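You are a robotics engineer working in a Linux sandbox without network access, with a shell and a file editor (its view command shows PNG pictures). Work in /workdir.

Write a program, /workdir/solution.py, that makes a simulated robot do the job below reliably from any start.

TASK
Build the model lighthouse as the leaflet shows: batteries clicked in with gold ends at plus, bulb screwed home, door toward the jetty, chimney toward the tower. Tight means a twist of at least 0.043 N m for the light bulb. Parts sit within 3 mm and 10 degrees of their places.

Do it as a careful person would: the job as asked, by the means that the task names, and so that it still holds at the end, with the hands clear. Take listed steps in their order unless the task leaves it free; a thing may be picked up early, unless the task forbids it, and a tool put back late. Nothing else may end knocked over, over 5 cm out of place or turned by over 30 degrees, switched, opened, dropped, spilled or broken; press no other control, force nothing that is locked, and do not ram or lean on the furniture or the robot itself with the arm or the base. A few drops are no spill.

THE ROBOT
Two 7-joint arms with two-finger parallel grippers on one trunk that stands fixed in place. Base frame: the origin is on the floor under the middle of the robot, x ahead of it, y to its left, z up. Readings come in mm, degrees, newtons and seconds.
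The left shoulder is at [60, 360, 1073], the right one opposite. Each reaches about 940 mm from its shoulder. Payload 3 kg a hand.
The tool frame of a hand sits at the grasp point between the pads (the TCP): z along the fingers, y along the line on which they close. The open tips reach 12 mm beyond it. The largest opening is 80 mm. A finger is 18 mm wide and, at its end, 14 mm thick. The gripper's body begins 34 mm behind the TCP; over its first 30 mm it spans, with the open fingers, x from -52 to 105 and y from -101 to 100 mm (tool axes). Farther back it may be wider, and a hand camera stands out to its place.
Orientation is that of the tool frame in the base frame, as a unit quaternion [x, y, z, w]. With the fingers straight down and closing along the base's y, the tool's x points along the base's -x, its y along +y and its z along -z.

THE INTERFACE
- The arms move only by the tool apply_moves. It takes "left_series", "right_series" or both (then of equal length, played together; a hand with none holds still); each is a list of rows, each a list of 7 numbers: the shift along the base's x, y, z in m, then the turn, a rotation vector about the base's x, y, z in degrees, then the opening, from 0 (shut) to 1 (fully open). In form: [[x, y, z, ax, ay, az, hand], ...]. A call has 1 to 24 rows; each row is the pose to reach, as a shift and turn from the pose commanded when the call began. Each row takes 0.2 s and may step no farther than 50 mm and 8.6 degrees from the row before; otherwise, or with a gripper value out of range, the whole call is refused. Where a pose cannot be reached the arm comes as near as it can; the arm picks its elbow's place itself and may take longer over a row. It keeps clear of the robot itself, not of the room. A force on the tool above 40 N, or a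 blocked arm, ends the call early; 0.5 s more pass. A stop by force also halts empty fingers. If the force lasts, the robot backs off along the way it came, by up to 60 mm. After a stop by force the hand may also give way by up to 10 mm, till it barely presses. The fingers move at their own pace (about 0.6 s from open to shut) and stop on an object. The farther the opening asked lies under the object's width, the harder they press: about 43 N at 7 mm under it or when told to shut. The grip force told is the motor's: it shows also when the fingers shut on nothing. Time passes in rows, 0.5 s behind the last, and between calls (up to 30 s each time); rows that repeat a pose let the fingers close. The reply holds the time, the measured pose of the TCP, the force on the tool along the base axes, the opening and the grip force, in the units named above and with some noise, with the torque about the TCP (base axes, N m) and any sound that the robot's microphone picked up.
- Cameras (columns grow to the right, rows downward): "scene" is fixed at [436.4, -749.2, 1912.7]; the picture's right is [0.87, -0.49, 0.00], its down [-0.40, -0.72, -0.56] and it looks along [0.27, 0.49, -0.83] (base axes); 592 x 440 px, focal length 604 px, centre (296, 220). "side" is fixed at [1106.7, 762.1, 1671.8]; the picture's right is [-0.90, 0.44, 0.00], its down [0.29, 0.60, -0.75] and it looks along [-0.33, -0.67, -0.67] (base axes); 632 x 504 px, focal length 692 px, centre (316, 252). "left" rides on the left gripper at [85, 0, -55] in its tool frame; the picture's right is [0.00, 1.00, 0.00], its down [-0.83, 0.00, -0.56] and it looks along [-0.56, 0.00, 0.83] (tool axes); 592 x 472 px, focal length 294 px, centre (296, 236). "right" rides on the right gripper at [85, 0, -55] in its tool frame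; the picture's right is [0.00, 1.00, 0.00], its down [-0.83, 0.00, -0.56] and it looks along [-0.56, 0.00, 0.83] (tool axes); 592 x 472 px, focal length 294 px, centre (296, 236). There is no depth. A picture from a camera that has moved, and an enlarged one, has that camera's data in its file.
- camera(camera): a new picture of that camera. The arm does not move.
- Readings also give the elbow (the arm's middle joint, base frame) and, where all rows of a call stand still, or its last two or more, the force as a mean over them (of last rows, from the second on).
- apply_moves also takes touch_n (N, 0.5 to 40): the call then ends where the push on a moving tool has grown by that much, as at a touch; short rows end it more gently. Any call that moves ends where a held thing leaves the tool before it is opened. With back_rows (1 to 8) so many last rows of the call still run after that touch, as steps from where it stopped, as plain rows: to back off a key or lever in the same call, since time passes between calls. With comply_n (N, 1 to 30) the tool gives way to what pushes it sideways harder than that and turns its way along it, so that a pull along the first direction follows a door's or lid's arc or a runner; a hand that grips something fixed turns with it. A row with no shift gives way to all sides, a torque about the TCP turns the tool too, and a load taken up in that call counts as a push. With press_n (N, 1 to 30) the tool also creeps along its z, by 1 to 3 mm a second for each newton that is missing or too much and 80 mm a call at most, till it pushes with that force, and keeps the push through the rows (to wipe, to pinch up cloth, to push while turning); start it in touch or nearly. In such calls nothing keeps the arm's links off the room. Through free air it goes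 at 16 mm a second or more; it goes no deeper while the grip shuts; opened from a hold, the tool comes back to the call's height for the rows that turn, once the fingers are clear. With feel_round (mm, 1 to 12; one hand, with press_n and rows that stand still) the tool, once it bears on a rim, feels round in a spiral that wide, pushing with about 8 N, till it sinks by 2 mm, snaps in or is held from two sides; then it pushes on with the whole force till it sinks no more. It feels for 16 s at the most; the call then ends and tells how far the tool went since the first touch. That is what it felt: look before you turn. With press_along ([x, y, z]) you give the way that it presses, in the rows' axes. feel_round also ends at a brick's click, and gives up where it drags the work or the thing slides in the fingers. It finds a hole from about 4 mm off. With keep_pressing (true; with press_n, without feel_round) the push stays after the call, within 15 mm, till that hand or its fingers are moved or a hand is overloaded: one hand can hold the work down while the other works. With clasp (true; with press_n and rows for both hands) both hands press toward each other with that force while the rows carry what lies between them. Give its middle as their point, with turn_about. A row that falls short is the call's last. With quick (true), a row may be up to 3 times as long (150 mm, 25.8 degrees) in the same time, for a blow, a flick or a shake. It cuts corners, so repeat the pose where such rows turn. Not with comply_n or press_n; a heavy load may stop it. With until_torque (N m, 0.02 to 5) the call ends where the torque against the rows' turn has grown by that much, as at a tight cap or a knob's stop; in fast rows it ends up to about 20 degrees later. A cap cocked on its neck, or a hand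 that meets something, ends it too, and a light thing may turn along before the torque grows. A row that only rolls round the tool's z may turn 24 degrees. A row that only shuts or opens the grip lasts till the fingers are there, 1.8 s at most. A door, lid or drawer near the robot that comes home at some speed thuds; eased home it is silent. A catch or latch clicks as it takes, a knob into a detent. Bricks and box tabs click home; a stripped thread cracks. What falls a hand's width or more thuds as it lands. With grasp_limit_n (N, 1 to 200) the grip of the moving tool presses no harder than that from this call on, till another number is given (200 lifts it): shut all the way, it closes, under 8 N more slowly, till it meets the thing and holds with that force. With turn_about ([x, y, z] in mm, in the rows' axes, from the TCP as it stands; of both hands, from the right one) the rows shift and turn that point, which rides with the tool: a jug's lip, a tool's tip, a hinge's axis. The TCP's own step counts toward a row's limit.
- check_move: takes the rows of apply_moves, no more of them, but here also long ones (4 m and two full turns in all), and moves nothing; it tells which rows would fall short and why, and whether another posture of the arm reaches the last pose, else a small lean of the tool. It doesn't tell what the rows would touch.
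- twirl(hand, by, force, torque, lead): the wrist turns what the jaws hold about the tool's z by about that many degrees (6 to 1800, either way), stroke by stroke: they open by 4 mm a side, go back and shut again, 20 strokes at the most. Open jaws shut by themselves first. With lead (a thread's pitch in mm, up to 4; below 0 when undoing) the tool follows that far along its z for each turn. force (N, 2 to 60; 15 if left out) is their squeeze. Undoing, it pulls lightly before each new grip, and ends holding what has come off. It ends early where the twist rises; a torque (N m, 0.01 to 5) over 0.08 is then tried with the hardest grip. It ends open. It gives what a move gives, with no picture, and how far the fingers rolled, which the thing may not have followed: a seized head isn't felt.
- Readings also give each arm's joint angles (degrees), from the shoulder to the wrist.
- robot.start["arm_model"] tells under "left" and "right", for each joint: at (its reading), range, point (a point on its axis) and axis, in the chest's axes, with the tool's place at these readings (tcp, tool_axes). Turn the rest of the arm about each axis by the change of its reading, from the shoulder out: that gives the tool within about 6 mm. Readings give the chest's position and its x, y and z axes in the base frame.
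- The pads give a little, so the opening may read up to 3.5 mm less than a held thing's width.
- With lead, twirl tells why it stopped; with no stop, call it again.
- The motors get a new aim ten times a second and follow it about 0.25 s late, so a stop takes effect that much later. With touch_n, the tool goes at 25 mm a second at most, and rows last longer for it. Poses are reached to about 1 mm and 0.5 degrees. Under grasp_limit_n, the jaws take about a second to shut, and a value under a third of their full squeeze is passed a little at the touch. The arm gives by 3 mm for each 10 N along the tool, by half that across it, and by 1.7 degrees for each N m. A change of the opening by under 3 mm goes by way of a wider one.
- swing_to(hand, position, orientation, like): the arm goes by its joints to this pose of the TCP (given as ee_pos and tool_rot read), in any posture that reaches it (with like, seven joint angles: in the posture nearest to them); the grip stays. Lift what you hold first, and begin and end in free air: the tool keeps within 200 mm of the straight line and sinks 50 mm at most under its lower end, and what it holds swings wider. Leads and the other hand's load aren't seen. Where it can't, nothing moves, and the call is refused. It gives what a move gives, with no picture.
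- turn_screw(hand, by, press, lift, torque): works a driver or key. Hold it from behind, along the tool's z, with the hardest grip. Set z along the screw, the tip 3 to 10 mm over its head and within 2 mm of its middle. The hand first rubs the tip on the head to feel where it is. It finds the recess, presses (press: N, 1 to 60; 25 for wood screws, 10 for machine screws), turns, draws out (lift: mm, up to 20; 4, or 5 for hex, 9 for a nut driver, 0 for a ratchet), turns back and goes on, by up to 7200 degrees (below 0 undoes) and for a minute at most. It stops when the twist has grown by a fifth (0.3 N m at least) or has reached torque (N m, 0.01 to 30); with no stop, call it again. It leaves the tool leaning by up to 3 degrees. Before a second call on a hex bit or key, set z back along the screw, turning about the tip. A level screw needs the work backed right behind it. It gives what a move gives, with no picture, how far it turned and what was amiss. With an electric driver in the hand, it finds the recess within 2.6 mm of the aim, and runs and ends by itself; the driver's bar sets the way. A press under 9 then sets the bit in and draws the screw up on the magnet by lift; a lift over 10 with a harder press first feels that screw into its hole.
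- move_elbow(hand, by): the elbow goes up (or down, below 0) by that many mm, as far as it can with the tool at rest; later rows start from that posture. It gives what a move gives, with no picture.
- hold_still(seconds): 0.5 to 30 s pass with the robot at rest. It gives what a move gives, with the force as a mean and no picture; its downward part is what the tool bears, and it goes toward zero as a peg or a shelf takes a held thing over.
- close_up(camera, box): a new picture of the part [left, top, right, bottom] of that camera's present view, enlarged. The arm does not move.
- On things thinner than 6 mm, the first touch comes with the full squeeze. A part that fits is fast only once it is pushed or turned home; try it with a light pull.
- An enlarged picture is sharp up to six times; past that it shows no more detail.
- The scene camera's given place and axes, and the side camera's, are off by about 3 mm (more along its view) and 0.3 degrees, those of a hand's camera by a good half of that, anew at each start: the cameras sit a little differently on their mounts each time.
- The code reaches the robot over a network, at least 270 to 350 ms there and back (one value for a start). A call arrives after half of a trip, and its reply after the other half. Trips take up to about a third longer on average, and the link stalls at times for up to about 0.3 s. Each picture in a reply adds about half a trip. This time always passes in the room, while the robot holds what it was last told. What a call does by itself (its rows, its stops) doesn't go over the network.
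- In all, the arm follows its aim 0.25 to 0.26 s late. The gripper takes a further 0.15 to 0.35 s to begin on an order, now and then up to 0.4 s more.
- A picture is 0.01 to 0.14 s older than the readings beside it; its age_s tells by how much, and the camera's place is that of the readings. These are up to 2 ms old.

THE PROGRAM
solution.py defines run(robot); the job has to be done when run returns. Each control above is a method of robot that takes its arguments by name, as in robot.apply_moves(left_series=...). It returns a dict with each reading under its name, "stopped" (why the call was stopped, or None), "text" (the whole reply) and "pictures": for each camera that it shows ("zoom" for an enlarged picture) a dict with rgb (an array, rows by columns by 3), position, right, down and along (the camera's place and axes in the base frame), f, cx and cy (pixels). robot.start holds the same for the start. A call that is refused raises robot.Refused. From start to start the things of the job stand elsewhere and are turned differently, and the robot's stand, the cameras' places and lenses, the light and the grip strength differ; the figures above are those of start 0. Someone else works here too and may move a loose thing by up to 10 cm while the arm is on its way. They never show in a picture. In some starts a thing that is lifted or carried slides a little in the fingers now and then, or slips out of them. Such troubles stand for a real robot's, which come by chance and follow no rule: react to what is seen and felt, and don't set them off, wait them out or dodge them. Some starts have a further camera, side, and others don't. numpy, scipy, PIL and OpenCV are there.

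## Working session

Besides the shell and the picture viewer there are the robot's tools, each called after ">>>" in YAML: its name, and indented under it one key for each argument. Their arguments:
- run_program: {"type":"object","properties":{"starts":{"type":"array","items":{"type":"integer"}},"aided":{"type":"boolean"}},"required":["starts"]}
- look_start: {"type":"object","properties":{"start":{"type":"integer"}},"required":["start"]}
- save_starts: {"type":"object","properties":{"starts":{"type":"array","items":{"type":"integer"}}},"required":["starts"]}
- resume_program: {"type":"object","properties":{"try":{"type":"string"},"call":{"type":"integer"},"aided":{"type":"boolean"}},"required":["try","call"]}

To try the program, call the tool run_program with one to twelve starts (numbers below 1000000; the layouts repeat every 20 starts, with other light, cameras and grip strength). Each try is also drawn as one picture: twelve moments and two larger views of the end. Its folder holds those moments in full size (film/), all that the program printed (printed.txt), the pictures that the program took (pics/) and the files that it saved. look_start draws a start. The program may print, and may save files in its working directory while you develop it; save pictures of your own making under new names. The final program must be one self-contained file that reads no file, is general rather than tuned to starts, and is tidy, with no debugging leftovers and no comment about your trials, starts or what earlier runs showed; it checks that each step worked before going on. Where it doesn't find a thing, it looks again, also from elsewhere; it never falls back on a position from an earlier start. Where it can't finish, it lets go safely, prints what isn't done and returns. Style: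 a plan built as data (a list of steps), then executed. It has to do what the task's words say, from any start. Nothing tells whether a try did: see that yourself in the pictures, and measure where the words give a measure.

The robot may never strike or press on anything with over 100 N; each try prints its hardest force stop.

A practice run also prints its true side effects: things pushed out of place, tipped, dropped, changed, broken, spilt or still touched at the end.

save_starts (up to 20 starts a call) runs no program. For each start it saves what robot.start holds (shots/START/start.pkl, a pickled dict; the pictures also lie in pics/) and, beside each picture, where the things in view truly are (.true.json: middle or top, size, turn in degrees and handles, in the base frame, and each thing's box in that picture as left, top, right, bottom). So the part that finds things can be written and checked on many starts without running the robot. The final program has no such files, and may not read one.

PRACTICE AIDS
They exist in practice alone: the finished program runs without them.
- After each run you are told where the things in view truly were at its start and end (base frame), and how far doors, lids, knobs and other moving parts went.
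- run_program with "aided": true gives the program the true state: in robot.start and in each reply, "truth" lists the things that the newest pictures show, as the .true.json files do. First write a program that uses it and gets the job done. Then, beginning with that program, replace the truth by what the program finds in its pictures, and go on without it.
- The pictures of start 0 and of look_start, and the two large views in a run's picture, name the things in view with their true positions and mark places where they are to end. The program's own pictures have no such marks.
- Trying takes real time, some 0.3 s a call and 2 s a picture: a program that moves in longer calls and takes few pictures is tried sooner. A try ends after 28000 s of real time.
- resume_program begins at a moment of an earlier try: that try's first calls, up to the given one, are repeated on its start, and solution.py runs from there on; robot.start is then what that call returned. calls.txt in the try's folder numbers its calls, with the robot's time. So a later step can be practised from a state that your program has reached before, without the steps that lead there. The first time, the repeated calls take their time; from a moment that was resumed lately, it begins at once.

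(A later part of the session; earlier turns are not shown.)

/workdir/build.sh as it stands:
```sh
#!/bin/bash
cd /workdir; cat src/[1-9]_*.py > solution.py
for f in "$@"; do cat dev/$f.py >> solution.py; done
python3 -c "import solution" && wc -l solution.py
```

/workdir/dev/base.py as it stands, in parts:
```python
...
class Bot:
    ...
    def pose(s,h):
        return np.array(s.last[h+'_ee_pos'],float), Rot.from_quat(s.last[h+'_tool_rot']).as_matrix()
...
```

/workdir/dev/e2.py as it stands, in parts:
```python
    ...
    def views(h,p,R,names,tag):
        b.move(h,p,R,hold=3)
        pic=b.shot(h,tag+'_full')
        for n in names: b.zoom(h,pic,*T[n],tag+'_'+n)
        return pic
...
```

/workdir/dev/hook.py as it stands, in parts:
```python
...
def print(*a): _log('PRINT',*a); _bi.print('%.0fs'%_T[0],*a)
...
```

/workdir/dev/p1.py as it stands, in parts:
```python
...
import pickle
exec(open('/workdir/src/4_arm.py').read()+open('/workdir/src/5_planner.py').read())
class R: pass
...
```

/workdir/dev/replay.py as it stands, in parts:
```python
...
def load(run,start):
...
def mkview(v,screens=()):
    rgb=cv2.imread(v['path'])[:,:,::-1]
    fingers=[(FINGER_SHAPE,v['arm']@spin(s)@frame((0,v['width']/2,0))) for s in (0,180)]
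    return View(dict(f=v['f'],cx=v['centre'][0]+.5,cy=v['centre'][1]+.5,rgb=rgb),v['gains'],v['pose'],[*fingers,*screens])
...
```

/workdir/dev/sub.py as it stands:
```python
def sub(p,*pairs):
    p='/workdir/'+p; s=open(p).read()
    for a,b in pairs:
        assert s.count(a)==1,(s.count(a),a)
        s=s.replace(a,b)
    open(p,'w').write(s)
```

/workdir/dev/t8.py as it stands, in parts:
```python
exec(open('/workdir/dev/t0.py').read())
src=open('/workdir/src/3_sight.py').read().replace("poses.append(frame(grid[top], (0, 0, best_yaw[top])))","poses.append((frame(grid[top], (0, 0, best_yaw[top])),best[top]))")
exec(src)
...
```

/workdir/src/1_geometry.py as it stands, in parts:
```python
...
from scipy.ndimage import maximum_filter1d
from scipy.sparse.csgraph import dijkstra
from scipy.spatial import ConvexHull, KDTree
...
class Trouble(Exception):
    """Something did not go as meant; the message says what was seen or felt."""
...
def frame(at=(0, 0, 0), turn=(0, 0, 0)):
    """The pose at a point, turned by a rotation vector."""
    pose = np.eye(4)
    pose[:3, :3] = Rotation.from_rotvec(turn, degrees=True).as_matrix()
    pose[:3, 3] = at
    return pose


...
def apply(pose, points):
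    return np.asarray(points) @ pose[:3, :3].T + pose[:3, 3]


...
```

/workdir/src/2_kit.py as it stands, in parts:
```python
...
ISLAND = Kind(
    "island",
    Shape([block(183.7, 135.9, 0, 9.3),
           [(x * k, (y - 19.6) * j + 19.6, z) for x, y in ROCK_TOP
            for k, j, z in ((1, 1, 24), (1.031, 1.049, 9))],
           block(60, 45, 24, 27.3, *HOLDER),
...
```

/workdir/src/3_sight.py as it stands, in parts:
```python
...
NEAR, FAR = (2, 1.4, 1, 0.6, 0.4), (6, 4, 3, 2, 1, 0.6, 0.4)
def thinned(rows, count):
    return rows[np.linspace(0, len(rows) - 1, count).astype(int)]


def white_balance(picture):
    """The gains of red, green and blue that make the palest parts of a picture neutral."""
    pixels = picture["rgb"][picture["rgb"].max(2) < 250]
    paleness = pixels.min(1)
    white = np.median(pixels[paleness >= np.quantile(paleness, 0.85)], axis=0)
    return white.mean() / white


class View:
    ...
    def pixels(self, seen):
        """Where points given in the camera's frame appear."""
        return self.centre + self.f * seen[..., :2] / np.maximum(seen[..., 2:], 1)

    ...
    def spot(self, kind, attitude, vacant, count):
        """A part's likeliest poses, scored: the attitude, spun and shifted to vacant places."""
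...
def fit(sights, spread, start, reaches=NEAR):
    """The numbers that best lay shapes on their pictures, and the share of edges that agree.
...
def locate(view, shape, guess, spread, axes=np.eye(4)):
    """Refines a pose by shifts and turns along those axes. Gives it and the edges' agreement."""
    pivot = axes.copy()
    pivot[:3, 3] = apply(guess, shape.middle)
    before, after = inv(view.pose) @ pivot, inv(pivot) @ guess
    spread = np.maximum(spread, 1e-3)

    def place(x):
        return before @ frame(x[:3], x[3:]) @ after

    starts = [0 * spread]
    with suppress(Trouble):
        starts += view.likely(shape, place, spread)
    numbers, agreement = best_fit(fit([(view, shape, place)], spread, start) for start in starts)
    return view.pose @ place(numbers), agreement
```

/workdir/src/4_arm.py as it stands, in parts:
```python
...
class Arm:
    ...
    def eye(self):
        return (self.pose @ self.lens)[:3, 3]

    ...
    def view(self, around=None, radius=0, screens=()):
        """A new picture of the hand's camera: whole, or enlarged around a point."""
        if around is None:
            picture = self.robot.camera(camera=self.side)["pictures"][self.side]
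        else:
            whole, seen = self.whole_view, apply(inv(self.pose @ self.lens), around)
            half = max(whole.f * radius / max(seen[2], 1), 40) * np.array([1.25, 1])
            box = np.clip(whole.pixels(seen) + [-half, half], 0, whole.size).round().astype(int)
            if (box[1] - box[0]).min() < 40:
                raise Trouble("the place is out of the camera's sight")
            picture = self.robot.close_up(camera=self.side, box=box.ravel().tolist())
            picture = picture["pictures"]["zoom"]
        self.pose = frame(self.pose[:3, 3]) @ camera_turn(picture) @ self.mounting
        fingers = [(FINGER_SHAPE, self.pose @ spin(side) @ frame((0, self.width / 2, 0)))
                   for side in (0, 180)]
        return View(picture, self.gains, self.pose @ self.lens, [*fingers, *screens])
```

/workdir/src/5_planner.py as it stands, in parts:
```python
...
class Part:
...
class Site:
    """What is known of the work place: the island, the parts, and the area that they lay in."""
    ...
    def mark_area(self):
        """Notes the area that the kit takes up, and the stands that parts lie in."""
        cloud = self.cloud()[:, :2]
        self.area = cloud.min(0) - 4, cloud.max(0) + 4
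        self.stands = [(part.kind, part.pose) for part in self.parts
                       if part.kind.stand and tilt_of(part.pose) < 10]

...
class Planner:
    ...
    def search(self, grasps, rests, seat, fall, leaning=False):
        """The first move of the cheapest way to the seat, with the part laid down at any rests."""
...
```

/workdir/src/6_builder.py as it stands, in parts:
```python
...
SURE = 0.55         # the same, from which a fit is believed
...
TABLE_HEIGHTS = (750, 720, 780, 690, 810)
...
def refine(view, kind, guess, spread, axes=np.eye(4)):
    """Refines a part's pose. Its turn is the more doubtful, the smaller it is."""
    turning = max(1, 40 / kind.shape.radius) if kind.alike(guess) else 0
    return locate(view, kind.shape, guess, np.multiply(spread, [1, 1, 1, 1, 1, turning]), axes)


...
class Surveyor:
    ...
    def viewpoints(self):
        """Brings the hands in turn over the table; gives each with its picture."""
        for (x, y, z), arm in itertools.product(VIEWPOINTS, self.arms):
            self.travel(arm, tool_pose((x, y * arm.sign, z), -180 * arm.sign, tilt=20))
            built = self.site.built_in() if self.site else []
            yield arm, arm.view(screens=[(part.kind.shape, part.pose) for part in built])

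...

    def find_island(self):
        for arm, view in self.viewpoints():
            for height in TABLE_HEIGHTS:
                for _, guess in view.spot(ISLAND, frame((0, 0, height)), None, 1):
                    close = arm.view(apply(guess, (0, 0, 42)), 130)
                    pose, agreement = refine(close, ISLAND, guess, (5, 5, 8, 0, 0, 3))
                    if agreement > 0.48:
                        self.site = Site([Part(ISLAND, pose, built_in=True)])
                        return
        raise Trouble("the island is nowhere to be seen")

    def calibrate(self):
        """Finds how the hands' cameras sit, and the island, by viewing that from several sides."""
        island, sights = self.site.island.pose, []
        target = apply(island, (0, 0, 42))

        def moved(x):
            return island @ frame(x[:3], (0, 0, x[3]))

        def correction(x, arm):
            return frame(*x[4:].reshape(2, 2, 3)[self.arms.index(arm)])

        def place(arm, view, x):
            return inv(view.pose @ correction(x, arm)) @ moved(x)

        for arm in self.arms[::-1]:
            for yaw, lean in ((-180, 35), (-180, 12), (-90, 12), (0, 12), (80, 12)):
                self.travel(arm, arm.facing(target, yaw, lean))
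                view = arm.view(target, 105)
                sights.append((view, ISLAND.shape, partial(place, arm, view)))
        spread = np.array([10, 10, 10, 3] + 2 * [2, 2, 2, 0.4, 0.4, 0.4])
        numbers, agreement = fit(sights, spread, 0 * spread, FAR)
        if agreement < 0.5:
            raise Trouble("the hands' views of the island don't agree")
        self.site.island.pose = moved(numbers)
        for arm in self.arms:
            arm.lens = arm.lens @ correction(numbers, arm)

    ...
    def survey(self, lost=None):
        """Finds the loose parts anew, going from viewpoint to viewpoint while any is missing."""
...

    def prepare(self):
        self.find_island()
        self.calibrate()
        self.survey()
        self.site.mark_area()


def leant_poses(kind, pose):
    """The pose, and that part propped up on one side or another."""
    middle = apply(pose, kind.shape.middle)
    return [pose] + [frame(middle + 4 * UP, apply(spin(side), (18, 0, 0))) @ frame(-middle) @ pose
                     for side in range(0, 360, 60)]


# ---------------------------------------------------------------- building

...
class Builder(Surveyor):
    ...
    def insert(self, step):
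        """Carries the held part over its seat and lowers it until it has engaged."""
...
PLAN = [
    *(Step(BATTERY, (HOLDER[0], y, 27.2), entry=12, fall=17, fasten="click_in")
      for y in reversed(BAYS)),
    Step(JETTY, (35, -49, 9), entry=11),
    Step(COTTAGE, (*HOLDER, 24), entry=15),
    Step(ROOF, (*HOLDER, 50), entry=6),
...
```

View /workdir/v/a.png

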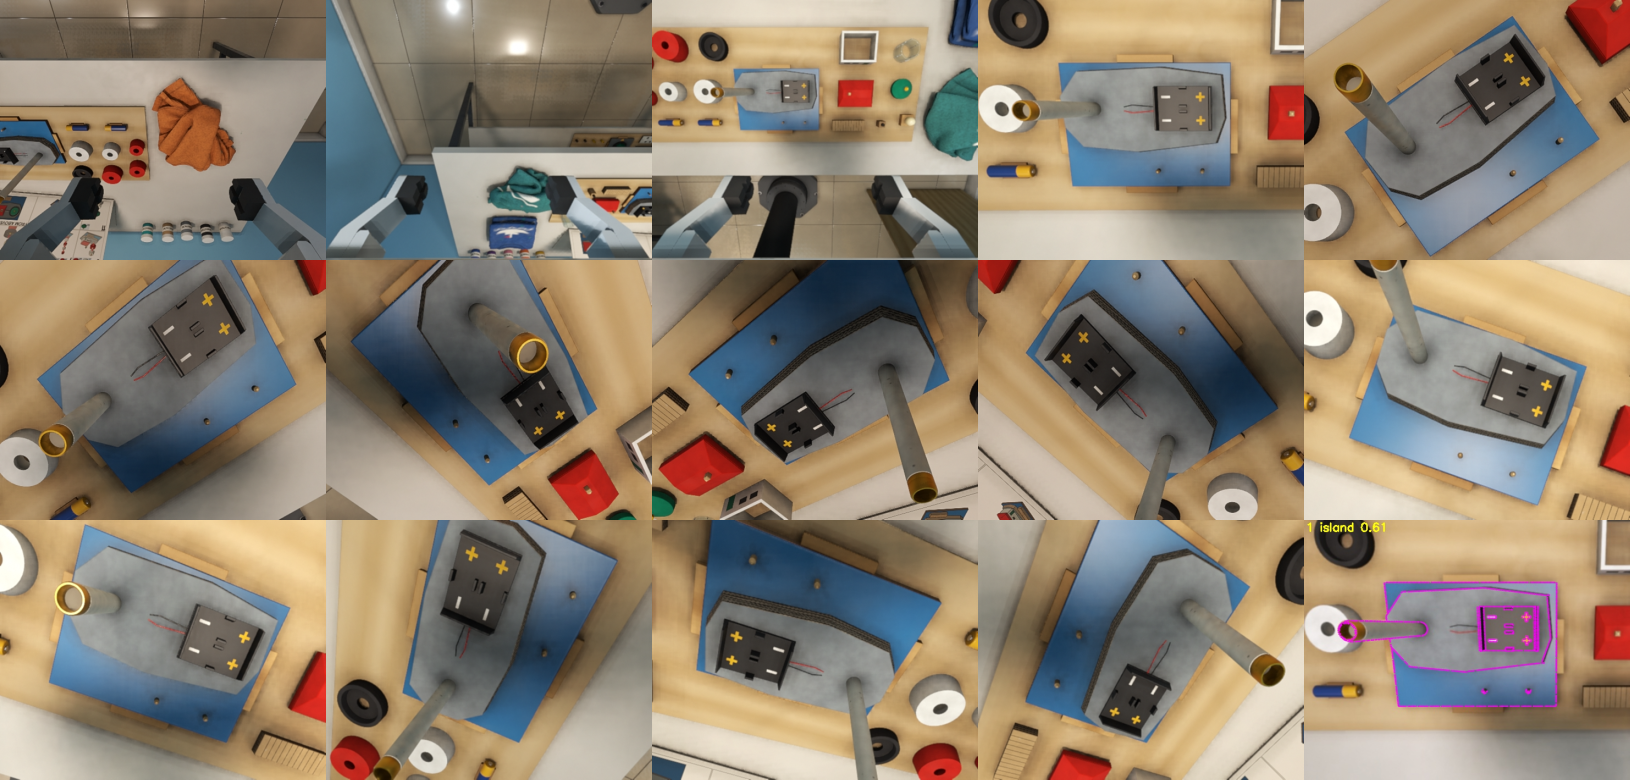

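```bash
cd /workdir; ./build.sh; cd dev; cat > cal3.py <<'E'
from replay import *
import replay
def load2(run,start):
    d=f'/workdir/runs/{run:03d}_start{start}'
    V=pickle.load(open(d+'/views.pkl','rb'))
    P=[p for p in sorted(glob.glob(d+'/pics/*.png'),key=lambda p:int(os.path.basename(p).split('_')[0])) if not os.path.basename(p).startswith('000')]
    log=open(d+'/log.txt').read()
    G={s:white_balance(dict(rgb=cv2.imread(d+f'/pics/000_{s}.png')[:,:,::-1])) for s in('left','right')}
    out=[dict(gains=G[v[1]],n=v[0],side=v[1],pose=v[2],f=v[3],centre=v[4],arm=v[5],width=v[6],path=p,zoom='zoom' in p) for v,p in zip(V,P)]
    return out,log
def setup(run,start):
    V,log=load2(run,start)
    w=mkview(V[0]); guess=w.spot(ISLAND,frame((0,0,750)),None,1)[0][1]
    island,q=refine(mkview(V[1]),ISLAND,guess,(5,5,8,0,0,3))
    def moved(x): return island @ frame(x[:3], (0, 0, x[3]))
    def place(k,view,x): return inv(view.pose@frame(*x[4:].reshape(2,2,3)[k]))@moved(x)
    sights=[]
    for v in V[2:12]:
        view=mkview(v); sights.append((view,ISLAND.shape,partial(place,int(v['side']=='left'),view)))
    return V,island,q,moved,sights
spread = np.array([10, 10, 10, 3] + 2 * [2, 2, 2, 0.4, 0.4, 0.4])
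if __name__=='__main__':
  np.set_printoptions(precision=2,suppress=True,linewidth=200)
  for f in sorted(glob.glob('/workdir/runs/03[56]*/views.pkl')):
    run,start=map(int,re.search(r'(\d+)_start(\d+)',f).groups())
    V,island,q,moved,sights=setup(run,start)
    x,a=fit(sights,spread,0*spread,FAR)
    x2,a2=fit(sights,spread,x,FAR)
    W={}
    for v in V:
        if not v['zoom'] and v['side'] not in W: W[v['side']]=v['gains']/white_balance(dict(rgb=cv2.imread(v['path'])[:,:,::-1]))
    print(start,'q%.2f'%q,island[:3,3].round(1),'a %.2f -> %.2f'%(a,a2),moved(x)[:3,3].round(1),'chg',abs(x2-x).max().round(2),'wb',[round(w[2]/w[0],2) for w in W.values()])
    if a<0.6: print(x,x2,sep='\n')
E
python3 cal3.py
```

```text
1831 solution.py
1004 q0.67 [ 741.7 -120.6  745.5] a 0.71 -> 0.71 [ 740.  -120.4  748.1] chg 0.02 wb [np.float64(1.02), np.float64(0.99)]
1010 q0.66 [ 741.2 -119.1  750. ] a 0.67 -> 0.67 [ 739.9 -120.3  748.1] chg 0.01 wb [np.float64(0.98), np.float64(1.0)]
1015 q0.64 [ 737.8 -118.9  745.4] a 0.71 -> 0.71 [ 740.1 -120.2  747.9] chg 0.0 wb [np.float64(1.01), np.float64(1.0)]
1016 q0.65 [ 740.2 -118.4  749.6] a 0.69 -> 0.69 [ 740.  -120.3  748.3] chg 0.0 wb [np.float64(1.0), np.float64(0.99)]
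1018 q0.63 [ 737.2 -123.7  746.6] a 0.72 -> 0.72 [ 739.7 -120.   747.8] chg 0.01 wb [np.float64(1.0), np.float64(0.99)]
2000 q0.65 [ 738.7 -122.7  746.9] a 0.69 -> 0.69 [ 740.  -119.8  748.2] chg 0.0 wb [np.float64(1.0), np.float64(1.01)]
2013 q0.65 [ 741.8 -120.6  747.9] a 0.69 -> 0.69 [ 740.  -120.8  747.8] chg 0.01 wb [np.float64(1.01), np.float64(0.99)]
2014 q0.62 [ 739.9 -120.4  748.2] a 0.70 -> 0.69 [ 739.9 -120.1  748.3] chg 0.01 wb [np.float64(1.0), np.float64(1.02)]
3001 q0.63 [ 737.8 -119.1  744.7] a 0.71 -> 0.71 [ 740.1 -120.1  747.7] chg 0.0 wb [np.float64(1.01), np.float64(1.0)]
3002 q0.70 [ 742.4 -121.8  750.3] a 0.71 -> 0.71 [ 739.8 -120.5  747.7] chg 0.0 wb [np.float64(1.0), np.float64(0.99)]
3005 q0.64 [ 739.  -123.4  743.8] a 0.68 -> 0.68 [ 740.3 -120.4  748.1] chg 0.0 wb [np.float64(1.01), np.float64(1.0)]
3007 q0.68 [ 741.7 -120.   748.8] a 0.68 -> 0.68 [ 740.1 -120.3  747.7] chg 0.0 wb [np.float64(1.02), np.float64(0.99)]
3017 q0.61 [ 736.3 -118.   744.3] a 0.40 -> 0.65 [ 739.6 -119.4  745.5] chg 2.04 wb [np.float64(0.94)]
[ 1.38  3.29  1.17 -0.04  0.97 -1.42 -1.75  0.4  -0.    0.12 -1.28 -2.13  5.18  0.08 -0.2   0.02]
[ 2.47  3.82  3.2  -0.04  2.43 -1.34 -3.73  0.28 -0.02  0.11 -1.99 -2.44  3.44 -0.17 -0.38 -0.04]
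3019 q0.64 [ 739.1 -121.5  746.3] a 0.70 -> 0.70 [ 739.8 -120.6  748. ] chg 0.0 wb [np.float64(1.02), np.float64(0.99)]
3020 q0.63 [ 739.6 -125.1  748. ] a 0.71 -> 0.71 [ 739.6 -120.4  748.3] chg 0.04 wb [np.float64(1.01), np.float64(1.0)]
3033 q0.65 [ 738.8 -119.9  749.2] a 0.71 -> 0.71 [ 740.1 -119.8  747.7] chg 0.01 wb [np.float64(1.0), np.float64(0.98)]
3043 q0.68 [ 737.8 -121.7  744.7] a 0.71 -> 0.71 [ 739.7 -120.2  748. ] chg 0.01 wb [np.float64(1.0), np.float64(1.0)]
3046 q0.62 [ 740.4 -122.2  748.1] a 0.69 -> 0.69 [ 739.9 -120.3  748.1] chg 0.0 wb [np.float64(1.0), np.float64(0.99)]
3049 q0.63 [ 742.7 -118.6  744.7] a 0.69 -> 0.69 [ 740.2 -120.1  747.7] chg 0.0 wb [np.float64(1.0), np.float64(0.99)]
3052 q0.67 [ 738.7 -118.5  748.4] a 0.69 -> 0.69 [ 739.9 -119.9  748. ] chg 0.0 wb [np.float64(1.02), np.float64(1.0)]
```

```bash
cd /workdir/dev; cat > cal4.py <<'E'
from cal3 import *
from scipy.optimize import least_squares
np.set_printoptions(precision=2,suppress=True,linewidth=200)
def seeded(sights,island,spread,wide):
    points=thinned(ISLAND.shape.cloud,12); found=[]
    for view,_,place in sights:
        pose,q=refine(view,ISLAND,island,wide)
        found.append((view,place,view.pixels(apply(inv(view.pose)@pose,points)),q))
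    def misses(x):
        return np.concatenate([x/spread]+[(view.pixels(apply(place(x),points))-pixels).ravel()/2 for view,place,pixels,q in found])
    return least_squares(misses,0*spread,loss='soft_l1').x,[round(f[3],2) for f in found]
rng=np.random.default_rng(int(sys.argv[1]))
for run,start in [(36,3017),(35,1010),(35,2013),(36,3020),(36,3049),(35,2000)][int(sys.argv[1])::2]:
    V,island,q,moved,sights=setup(run,start); base=[s[0].pose for s in sights]
    for trial in range(6):
        err=[frame(rng.normal(size=3)*(2,2,3),rng.normal(size=3)*0.25) if trial else np.eye(4) for k in(0,1)]
        for k,(s,b) in enumerate(zip(sights,base)): s[0].pose=b@err[int(k<5)]
        t=time.process_time()
        x0,a0=fit(sights,spread,0*spread,FAR)
        s,qs=seeded(sights,island,spread,(7,7,8,1,1,3))
        x,a=fit(sights,spread,s,FAR)
        print(start,trial,'old %.2f'%a0,moved(x0)[:3,3].round(1),'| new %.2f'%a,moved(s)[:3,3].round(1),moved(x)[:3,3].round(1),'minq',min(qs),'%.0fs'%(time.process_time()-t), x[4:] if not trial else '')
E
(OMP_NUM_THREADS=1 python3 cal4.py 0 > /tmp/c0.txt & OMP_NUM_THREADS=1 python3 cal4.py 1 > /tmp/c1.txt; wait); cat /tmp/c0.txt /tmp/c1.txt
```

```text
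3017 0 old 0.40 [ 739.6 -119.4  745.5] | new 0.65 [ 740.1 -120.6  747.1] [ 740.1 -120.5  747.5] minq 0.64 11s [ 2.44 -1.34 -3.73  0.28 -0.03  0.11 -2.   -2.45  3.43 -0.17 -0.38 -0.04]
3017 1 old 0.28 [ 738.7 -120.1  744.3] | new 0.66 [ 740.1 -120.6  747.1] [ 740.1 -120.5  747.6] minq 0.65 11s 
3017 2 old 0.34 [ 737.5 -117.2  745.7] | new 0.65 [ 740.1 -120.6  747.3] [ 740.1 -120.5  747.6] minq 0.65 11s 
3017 3 old 0.63 [ 740.2 -120.6  746.7] | new 0.66 [ 740.1 -120.6  747.1] [ 740.1 -120.5  747.6] minq 0.64 10s 
3017 4 old 0.34 [ 737.  -116.2  745.4] | new 0.66 [ 740.1 -120.6  747.1] [ 740.1 -120.5  747.5] minq 0.64 10s 
3017 5 old 0.34 [ 737.7 -118.8  747.3] | new 0.65 [ 740.1 -120.6  747. ] [ 740.1 -120.5  747.6] minq 0.64 10s 
2013 0 old 0.69 [ 740.  -120.8  747.8] | new 0.69 [ 739.9 -120.7  748. ] [ 740.  -120.8  747.8] minq 0.68 10s [ 0.28  1.07  1.22 -0.03  0.06 -0.1   0.49 -1.16  0.35 -0.07  0.12  0.06]
2013 1 old 0.47 [ 740.1 -120.7  747.5] | new 0.69 [ 740.  -120.7  747.8] [ 740.  -120.8  747.7] minq 0.68 9s 
2013 2 old 0.70 [ 740.  -120.8  747.7] | new 0.70 [ 740.  -120.7  747.9] [ 740.  -120.8  747.7] minq 0.68 10s 
2013 3 old 0.69 [ 740.  -120.8  747.8] | new 0.69 [ 740.  -120.7  747.8] [ 740.  -120.8  747.8] minq 0.67 10s 
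2013 4 old 0.70 [ 740.  -120.8  747.8] | new 0.70 [ 740.  -120.7  747.9] [ 740.  -120.8  747.8] minq 0.68 11s 
2013 5 old 0.69 [ 740.  -120.8  747.7] | new 0.69 [ 740.  -120.7  747.8] [ 740.  -120.8  747.7] minq 0.68 11s 
3049 0 old 0.69 [ 740.2 -120.1  747.7] | new 0.69 [ 740.2 -120.1  747.8] [ 740.2 -120.1  747.7] minq 0.67 11s [ 0.66  2.33 -2.2  -0.16  0.14 -0.1  -0.79  1.03  3.27  0.17  0.08 -0.15]
3049 1 old 0.69 [ 740.2 -120.1  747.8] | new 0.69 [ 740.2 -120.1  747.8] [ 740.2 -120.1  747.8] minq 0.67 11s 
3049 2 old 0.70 [ 740.2 -120.1  747.7] | new 0.70 [ 740.1 -120.1  748. ] [ 740.2 -120.1  747.7] minq 0.67 11s 
3049 3 old 0.69 [ 740.2 -120.1  747.8] | new 0.69 [ 740.2 -120.1  747.9] [ 740.2 -120.1  747.8] minq 0.67 12s 
3049 4 old 0.69 [ 740.2 -120.1  747.7] | new 0.69 [ 740.2 -120.1  748. ] [ 740.2 -120.1  747.7] minq 0.67 11s 
3049 5 old 0.69 [ 740.2 -120.1  747.8] | new 0.69 [ 740.2 -120.1  747.9] [ 740.2 -120.1  747.8] minq 0.67 11s 
1010 0 old 0.67 [ 739.9 -120.3  748.1] | new 0.67 [ 739.9 -120.3  748.1] [ 739.9 -120.3  748.1] minq 0.66 10s [ 0.8   1.02  2.97 -0.01  0.01  0.05  0.32 -1.62 -0.48  0.1   0.11 -0.14]
1010 1 old 0.67 [ 739.9 -120.3  748.1] | new 0.67 [ 739.9 -120.3  748.1] [ 739.9 -120.3  748.1] minq 0.66 9s 
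1010 2 old 0.67 [ 739.9 -120.3  748.1] | new 0.67 [ 739.9 -120.2  748. ] [ 739.9 -120.3  748.1] minq 0.66 10s 
1010 3 old 0.50 [ 739.8 -120.2  748.3] | new 0.67 [ 739.9 -120.3  748.1] [ 739.9 -120.3  748.1] minq 0.67 11s 
1010 4 old 0.67 [ 739.9 -120.3  748. ] | new 0.67 [ 739.9 -120.3  748.1] [ 739.9 -120.3  748. ] minq 0.67 10s 
1010 5 old 0.67 [ 739.9 -120.3  748. ] | new 0.67 [ 739.9 -120.3  748.1] [ 739.9 -120.3  748. ] minq 0.66 11s 
3020 0 old 0.71 [ 739.6 -120.4  748.3] | new 0.71 [ 739.6 -120.4  748.3] [ 739.6 -120.4  748.3] minq 0.67 11s [-3.37  0.87  0.43  0.06 -0.14  0.07  1.44 -0.95  1.51  0.07 -0.01 -0.16]
3020 1 old 0.71 [ 739.6 -120.4  748.4] | new 0.71 [ 739.6 -120.4  748.4] [ 739.6 -120.4  748.4] minq 0.67 10s 
3020 2 old 0.71 [ 739.6 -120.4  748.3] | new 0.72 [ 739.6 -120.4  748.3] [ 739.6 -120.4  748.3] minq 0.67 10s 
3020 3 old 0.71 [ 739.6 -120.4  748.3] | new 0.71 [ 739.6 -120.4  748.4] [ 739.6 -120.4  748.3] minq 0.67 10s 
3020 4 old 0.71 [ 739.6 -120.4  748.3] | new 0.71 [ 739.6 -120.4  748.3] [ 739.6 -120.4  748.3] minq 0.7 11s 
3020 5 old 0.71 [ 739.6 -120.3  748.4] | new 0.71 [ 739.6 -120.4  748.4] [ 739.6 -120.3  748.4] minq 0.67 11s 
2000 0 old 0.69 [ 740.  -119.8  748.2] | new 0.69 [ 739.9 -119.8  748.6] [ 740.  -119.8  748.2] minq 0.67 11s [-2.24 -0.44 -1.24  0.04 -0.05 -0.17 -2.01  0.77  2.12  0.07  0.22 -0.09]
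2000 1 old 0.40 [ 740.  -119.9  748.3] | new 0.69 [ 739.9 -119.8  748.6] [ 740.  -119.8  748.3] minq 0.67 11s 
2000 2 old 0.69 [ 740.  -119.8  748.2] | new 0.69 [ 739.9 -119.9  748.5] [ 740.  -119.8  748.2] minq 0.67 11s 
2000 3 old 0.69 [ 740.  -119.8  748.2] | new 0.69 [ 740.  -119.8  748.3] [ 740.  -119.8  748.2] minq 0.67 11s 
2000 4 old 0.69 [ 740.  -119.8  748.2] | new 0.69 [ 739.9 -119.9  748.6] [ 740.  -119.8  748.2] minq 0.67 11s 
2000 5 old 0.69 [ 740.  -119.8  748.2] | new 0.69 [ 740.  -119.9  748.4] [ 740.  -119.8  748.2] minq 0.68 11s 
```

```bash
cd /workdir; python3 - <<'E'
import sys; sys.path.insert(0,'dev')
from sub import sub
sub('src/1_geometry.py',('from scipy.sparse.csgraph','from scipy.optimize import least_squares\nfrom scipy.sparse.csgraph'))
sub('src/4_arm.py',('''            picture = self.robot.camera(camera=self.side)["pictures"][self.side]
''','''            picture = self.robot.camera(camera=self.side)["pictures"][self.side]
            self.gains = white_balance(picture)
'''))
sub('src/3_sight.py',('''    return view.pose @ place(numbers), agreement

''','''    return view.pose @ place(numbers), agreement


def reconcile(sights, poses, spread):
    """The numbers that best put the sights' shapes where each picture by itself has them."""
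    def misses(x):
        rows = [x / spread]
        for (view, shape, place), pose in zip(sights, poses):
            points = thinned(shape.cloud, 12)
            found = view.pixels(apply(inv(view.pose) @ pose, points))
            rows.append((view.pixels(apply(place(x), points)) - found).ravel() / 2)
        return np.concatenate(rows)

    return least_squares(misses, 0 * spread, loss="soft_l1").x

'''))
sub('src/6_builder.py',
('''    def find_island(self):
        for arm, view in self.viewpoints():
            for height in TABLE_HEIGHTS:
                for _, guess in view.spot(ISLAND, frame((0, 0, height)), None, 1):
                    close = arm.view(apply(guess, (0, 0, 42)), 130)
                    pose, agreement = refine(close, ISLAND, guess, (5, 5, 8, 0, 0, 3))
                    if agreement > 0.48:
                        self.site = Site([Part(ISLAND, pose, built_in=True)])
                        return
        raise Trouble("the island is nowhere to be seen")
''','''    def find_island(self, arm, view):
        for height in TABLE_HEIGHTS:
            for _, guess in view.spot(ISLAND, frame((0, 0, height)), None, 1):
                close = arm.view(apply(guess, (0, 0, 42)), 130)
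                pose, agreement = refine(close, ISLAND, guess, (5, 5, 8, 0, 0, 3))
                if agreement > 0.48:
                    self.site = Site([Part(ISLAND, pose, built_in=True)])
                    return
        raise Trouble("it isn't to be seen from here")
'''),
('''        numbers, agreement = fit(sights, spread, 0 * spread, FAR)
        if agreement < 0.5:
            raise Trouble("the hands' views of the island don't agree")
''','''        poses = [refine(view, ISLAND, island, (7, 7, 8, 1, 1, 3))[0] for view, *_ in sights]
        numbers, agreement = fit(sights, spread, reconcile(sights, poses, spread), FAR)
        if agreement < SURE:
            raise Trouble("the hands' views of it don't agree")
'''),
('''    def prepare(self):
        self.find_island()
        self.calibrate()
        self.survey()
        self.site.mark_area()
''','''    def prepare(self):
        """Finds the island, from one viewpoint after another if need be, and then the parts."""
        for arm, view in self.viewpoints():
            try:
                self.find_island(arm, view)
                self.calibrate()
                break
            except Trouble as trouble:
                print(f"island: {trouble}")
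                self.site = None
        else:
            raise Trouble("the island is nowhere to be seen")
        self.survey()
        self.site.mark_area()
'''))
E
./build.sh; for s in 036_start3002 036_start3033 036_start3049 035_start2013 035_start2000 036_start3001; do echo == $s; grep -E "check_hold|left the tool" runs/$s/log.txt | grep -v PRINT | sed -E 's/.*check_hold ([a-z ]*) q([0-9.]*).* d (\[[^]]*\] \[[^]]*\]).*/\1 \3/; s/.*mv (.) [a-z<_]* (\[[^]]*\]).*left the tool.*/DROP \1 \2/' | tr -s ' ' | tr '\n' ';'; echo; done
```

```text
1855 solution.py
== 036_start3002
battery [0.6 0. 0.7] [ 0.3 -0. -0.4];battery [-0.3 -0. -0.1] [-0. 1.7 -0.2];battery [ 0.6 -0. -0.1] [ 0.1 0. -0.3];DROP r [701.8 23.3 875.8 -0.5 0.3 -0.1];wide drum [-0.1 -0.1 0.4] [ 0.3 -0.1 -0. ];DROP l [ 686.6 68.8 787.9 -179.9 0.2 33.1];battery [ 0.1 -0. 0.9] [0. 1.2 0. ];jetty [ 0.1 -0. 0.4] [-0. 0.2 -0. ];cottage [-0.3 -0.1 0. ] [-0. 0.1 0.1];roof [ 0.1 -0.1 -0.1] [-0. 0.1 0.1];chimney [ 0.4 -0.1 0.1] [0. 0.2 0.2];widest drum [0.1 0.1 0.3] [ 0.1 -0.1 -0. ];wide drum [-0.2 -0.2 0.3] [ 0.1 0.1 -0. ];middling drum [-1.3 -0.3 -0.1] [ 0. -0.2 -0. ];narrow drum [-0.2 -0.3 0.3] [0.1 0. 0. ];narrowest drum [-0.2 -0.2 0.5] [ 0.1 -0.3 0. ];gallery [-0. -0.2 0. ] [-0. 0.1 0. ];bulb [ 0.1 -0. 0. ] [ 0. -0.5 -0. ];lantern [-0.1 -0.1 0.3] [-0.1 0.2 -0. ];dome [-0.3 -0.1 0.3] [-0.1 0.2 -0. ];
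== 036_start3033
battery [-0.8 -0. -4.3] [-0.1 -0. 0.3];battery [-0.6 0. -2.3] [ 0. -0.1 -0.1];DROP r [698. 46.6 796.8 67. 0.2 -8.4];battery [ 0.2 0. -1.2] [-0. -0.4 -0.1];battery [ 0.9 0. -0.8] [0. 1.3 0.5];DROP r [675.3 -52. 824. 27.2 -0.1 -0.1];battery [1.8 0. 3.6] [-0.1 0. 0.3];DROP r [695.7 46.5 784.1 62. -0.1 0.1];battery [-0.3 0.1 -0.9] [ 0. -2.2 -0.3];jetty [0.3 0.1 0. ] [-0. 0.2 0.1];cottage [-0.2 0.1 0.1] [ 0.1 -0.1 0.1];roof [-0.2 0.1 -0.2] [-0.1 0.1 0.1];chimney [0.1 0.1 0.1] [-0.1 -0. 0. ];widest drum [-0.2 0.3 0.2] [-0. 0.1 -0. ];wide drum [-0. -0.1 0.7] [ 0.1 -0. -0. ];middling drum [-0.1 -0.2 0.7] [ 0. 0.2 -0. ];narrow drum [-0.3 -0.1 0.6] [0.3 0.3 0. ];narrowest drum [ 0.3 -0.2 0.5] [ 0.1 -0.1 -0. ];gallery [-0.1 0. 0.2] [-0. 0.1 -0. ];bulb [ 0.1 0. -0.1] [-0. -0.4 0. ];lantern [-0.2 0.1 0.1] [ 0. -0.7 0. ];dome [-0.1 0.1 0.2] [-0.2 0.1 0. ];
== 036_start3049
battery [ 0.2 -0. 0.8] [ 0.1 0. -0.2];battery [0.2 0. 0.3] [-0.1 -0. 0.2];DROP r [698.8 46.1 785.5 56.5 0. -0.4];battery [-0.1 -0.1 -0.4] [-0. -0.4 0.4];battery [0.4 0.1 0.1] [ 0. 1.1 -0.1];battery [0.1 0. 0.3] [0. 2.2 0.2];jetty [-0.4 -0. -0. ] [-0.1 0.3 0.1];cottage [-0.3 -0.1 0.2] [-0.1 -0.2 0.2];roof [-0.1 -0.1 -1.5] [-0.2 0. -0.1];chimney [ 0.1 -0.1 -0.4] [0. 0.1 0.2];DROP l [ 781.6 74.8 851.1 -187.8 0.3 28.5];widest drum [ 0.1 0.3 -0.2] [-0. -0.4 0. ];wide drum [-0. 0.1 0.5] [ 0. 0.1 -0. ];middling drum [-0.3 0. -0.2] [-0. 0. -0.];narrow drum [ 0.3 -0. 0.4] [-0.3 0.2 0. ];narrowest drum [0.1 0.1 0.3] [-0.3 0.1 0. ];gallery [0.2 0.2 0. ] [ 0.1 -1.2 0. ];bulb [-0.3 -0. -1.7] [-0. -0.7 -0. ];lantern [-0. -0.1 0.3] [ 0.2 -0.6 0. ];dome [-0.3 -0.1 -0.4] [-0. -0. 0.];
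== 035_start2013
battery [0.3 0. 0.1] [-0.1 0. 0.2];DROP r [702.5 110.6 809.1 49.3 -0. -15.2];battery [ 0.1 -0.1 0.7] [ 0. -0.6 0.3];DROP r [698.8 34.5 809.3 63.8 0.4 -0.1];battery [ 0.3 -0.1 0.4] [-0. -0.4 0.6];battery [0.3 0. 0.8] [ 0. 0. -0.1];DROP r [697. 46. 784.1 65.3 -0. -0.3];battery [ 0.1 -0.1 1. ] [ 0. -0.5 0.5];jetty [ 0.5 -0. 0.7] [ 0. -0. -0.];cottage [-0.5 -0.3 0. ] [0.1 0.1 0. ];roof [ 0.3 -0.3 -0.4] [-0.4 0.1 0.1];chimney [ 0.2 -0. 0. ] [ 0. 0.2 -0. ];widest drum [-0.1 0.1 -0. ] [ 0.1 0.1 -0. ];wide drum [ 0.2 -0.2 1.2] [-0. -0.1 -0. ];middling drum [ 0.2 -0.1 0.2] [ 0.2 -0. 0. ];narrow drum [-0.2 -0.1 0.2] [0.2 0.2 0. ];narrowest drum [ 0. -0.1 0.2] [ 0.1 -0.1 -0. ];gallery [-0.2 -0.1 -0.1] [0. 0.3 0. ];bulb [-0.1 -0. -0.4] [ 0. -0.2 0. ];lantern [ 0.4 -0.3 -0.4] [-0.1 0.3 -0. ];dome [ 0.3 -0.1 -0.2] [-0. 0.9 0. ];
== 035_start2000
battery [ 0.3 -0. 0.8] [0. 0.1 0. ];battery [ 0.3 -0. 0.1] [-0.1 -0. 0.5];DROP r [ 757.8 -156.3 829.5 90.4 -0.1 -8. ];battery [-0.1 0.1 0.3] [-0. 0.3 -0.1];battery [-0.1 0.1 0.4] [-0. -2. -0.];DROP r [702.9 80.6 807.1 40.6 -0.2 -13.9];battery [ 0.5 -0. -0.8] [ 0.2 -0. -0.3];battery [0.2 0. 0.4] [-0. 2.9 0. ];jetty [0.3 0.1 0.1] [-0. -0. 0.1];cottage [ 0. 0.1 -0.3] [ 0. -0.3 0.1];roof [-0. 0.1 -0.1] [ 0.1 -0.1 0.1];chimney [ 0.1 0.1 -0.4] [-0.1 -0.1 -0.1];widest drum [-0.2 0.2 0.4] [ 0. -0.1 0. ];wide drum [-0.2 0. 0.1] [0. 0.1 0. ];middling drum [-0.3 0. 0.8] [-0.2 -0.4 0. ];narrow drum [0.1 0. 0.4] [-0.4 0. -0. ];narrowest drum [-0.1 0. 0.5] [-0.1 -0. 0. ];DROP l [ 748. 129.8 778. -109.9 -0.2 33.3];gallery [ 0.3 0.1 -0.1] [ 0. -0. -0.];bulb [-0. 0. 0.] [0. 0. 0.];lantern [-0.2 0.1 0.2] [-0.1 -0.7 0. ];dome [-0.1 0. 0.5] [ 0.2 -0.3 0. ];
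== 036_start3001
battery [0.6 0.1 0.6] [ 0.1 -0. -0.1];battery [-0.1 -0.1 -0.2] [0. 1.9 0.2];battery [0.1 0. 0.1] [-0.1 -0. 0.2];battery [ 0.2 -0.1 -0.1] [0. 1.1 0.6];jetty [-0.1 -0. 0.4] [-0.2 0.3 0.2];cottage [ 0.2 -0.1 0. ] [0.1 0. 0.1];roof [ 0.3 -0.2 -0.1] [-0.1 0.1 0. ];chimney [ 0.1 -0.1 0. ] [0. 0.2 0.2];widest drum [-0.3 0.1 0.5] [ 0.2 -0. -0. ];wide drum [ 0.2 -0.2 -0.1] [-0.1 -0.2 -0. ];middling drum [-0.3 -0.1 0.2] [ 0.1 -0.2 -0. ];narrow drum [-0.2 -0.2 0.3] [ 0.1 -0. -0. ];narrowest drum [-0.2 -0.2 0.6] [-0.1 -0. 0. ];gallery [-0.1 -0.1 0.1] [-0. 0.1 0. ];bulb [ 0. -0. -0.] [-0. -0.2 0. ];lantern [-0.2 -0.1 0.2] [ 0.1 -0.8 -0. ];dome [-0.1 -0.1 0.2] [-0.1 0. -0. ];
```

```bash
cd /workdir; cat > dev/slips3.py <<'E'
import re,glob,collections
for f in sorted(glob.glob('runs/03[256]*/log.txt')):
    out=[]; cur=None
    for l in open(f):
        m=re.search(r'^(\d+)\S* PLAN (.*?) (left|right) ([\d.]+) .*(seat|relay)',l)
        if m: cur=None
        if m and m[2]=='battery' and m[4]=='14.2': cur=[m[5][0]]; out.append(cur)
        if cur is None: continue
        m=re.search(r'mv . (\S+) \[(.*?)\] F \[(.*?)\] w (\S+)',l)
        if m and m[1].startswith('set_opening<grip'): s=m[2].split(); cur+=['z'+s[2],'t%.0f'%float(s[5]),'w'+m[4]]
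        elif m and m[1].startswith('move<travel') and len(cur)>1 and 'left the' not in l and float(m[4])<15: cur.append(m[4])
        if 'left the tool' in l and ' mv ' in l: cur.append('DROP'); cur=None
    print(f[9:-8],' | '.join(' '.join(c) for c in out))
E
python3 dev/slips3.py; sed -n 1,5p runs/036_start3033/calls.txt | cut -c1-200; grep -n "" runs/036_start3033/calls.txt | sed -n 86,96p | cut -c1-250
```

```text
start23 s z764.3 t-15 w13.0 13.0 13.0 | s z761.8 t-0 w12.9 12.9 12.9 12.9
start26 s z762.7 t-8 w12.7 12.7 12.7 12.7 | r z763.1 t8 w12.8 12.8 | s z762.7 t0 w12.8 12.8 12.8 12.8
start27 s z763.8 t-15 w12.9 12.9 12.9 | s z761.7 t0 w12.7 DROP | s z762.8 t0 w13.1 13.0 13.0 13.0
start28 s z763.9 t-15 w12.9 12.9 12.9 | s z762.8 t-0 w13.0 13.0 13.0 13.0
start29 s z763.8 t-15 w12.8 12.8 12.8 | s z763.8 t0 w13.1 13.1 13.1 13.1
start30 s z763.6 t-15 w12.7 12.7 12.7 | s z760.4 t0 w12.9 12.9 12.9 12.9
start31 s z763.6 t-15 w12.9 12.9 12.9 | s z762.4 t0 w13.4 13.4 13.3 13.3
start32 s z762.2 t-8 w12.9 12.9 12.9 12.9 | r z762.7 t8 w13.0 13.0 | s z762.5 t-8 w13.1 13.1 13.1
start1004 s z764. t-15 w13.0 13.0 13.0 | s z761.5 t0 w12.9 12.9 12.9 12.9
start1010 s z765. t-15 w13.1 13.0 13.0 | s z761. t0 w12.7 12.7 12.7 12.7
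start1015 s z763.7 t-15 w13.1 13.1 13.1 | s z761.8 t0 w12.7 12.7 12.7 12.7
start1016 r z764.7 t0 w12.8 12.8 | s z761.6 t0 w12.9 12.9 12.8 | s z762.8 t-0 w12.8 12.8 12.8 12.8
start1018 s z764.1 t-15 w12.8 12.7 12.7 | s z760.9 t-0 w13.0 13.0 13.0 13.0
start2000 s z763.2 t-8 w13.1 13.1 6.8 DROP | r z797.3 t-8 w13.0 13.0 13.0 | s z762.6 t0 w13.4 13.4 13.4 | s z766.1 t-13 w12.9 DROP | s z762.1 t0 w12.8 12.8 12.8 12.8
start2013 s z763.9 t-15 w13.0 DROP | r z764.9 t0 w12.9 12.9 | s z761.8 t-0 w12.9 DROP | s z761.3 t-2 w12.8 12.8 12.8 12.8 | s z760.8 t0 w13.1 DROP | s z762.5 t-6 w12.9 12.9 12.9 12.9
start2014 s z763.5 t-8 w12.6 12.6 12.6 12.6 | r z762.6 t-0 w12.9 12.9 | s z762.4 t0 w12.8 12.8 12.8
start3001 s z763.3 t-15 w12.8 12.8 12.8 | s z760.8 t0 w12.3 12.3 12.3 12.3
start3002 s z763.6 t-15 w13.1 13.1 13.1 | s z760.9 t-0 w12.8 DROP | s z763. t-6 w13.0 13.0 13.0
start3005 s z762.8 t-15 w13.1 13.1 13.1 13.1 | s z761.3 t0 w12.9 12.9 12.9 12.9
start3007 s z763.5 t-15 w12.8 12.8 12.8 | s z761.3 t0 w12.9 12.8 12.8 12.8
start3017 
start3019 s z764. t-15 w12.8 12.8 12.8 | s z762.6 t-0 w13.1 13.1 13.1 13.1
start3020 s z764.5 t-15 w13.2 13.2 13.2 | s z762.7 t0 w13.1 13.0 13.0 13.0
start3033 s z764. t-8 w12.9 DROP | s z766. t-5 w13.0 13.0 13.0 | r z765.2 t13 w13.0 12.9 | s z762. t-0 w13.0 13.0 DROP | s z761.7 t0 w12.7 DROP | s z763.6 t3 w18.6 z763.6 t3 w25.6 z766.2 t3 w12.5 12.5 12.5
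start3043 s z764.4 t-15 w12.9 12.9 12.9 | s z762.5 t-0 w13.0 13.0 13.0 13.0
start3046 s z764.2 t-15 w13.1 13.1 13.1 | s z761.6 t0 w13.0 12.9 12.9 12.9
start3049 s z761.9 t-0 w12.8 DROP | s z765.9 t0 w12.9 12.9 12.9 | r z764.4 t6 w13.0 13.0 | s z761.1 t-0 w12.8 12.8 12.8 12.8
start3052 s z764.9 t-15 w13.1 13.1 13.1 | s z762.7 t-0 w13.0 12.9 12.9 12.9
1 3.6 s apply_moves
2 8.9 s apply_moves
3 10.8 s apply_moves
4 11.1 s camera
5 12.5 s close_up
86:86 212.5 s close_up
87:87 214.9 s apply_moves
88:88 216.3 s apply_moves
89:89 217.8 s apply_moves
90:90 219.3 s apply_moves
91:91 220.8 s apply_moves
92:92 222.9 s apply_moves
93:93 223.3 s close_up
94:94 227.1 s apply_moves
95:95 234.3 s apply_moves
96:96 236.1 s hold_still
```

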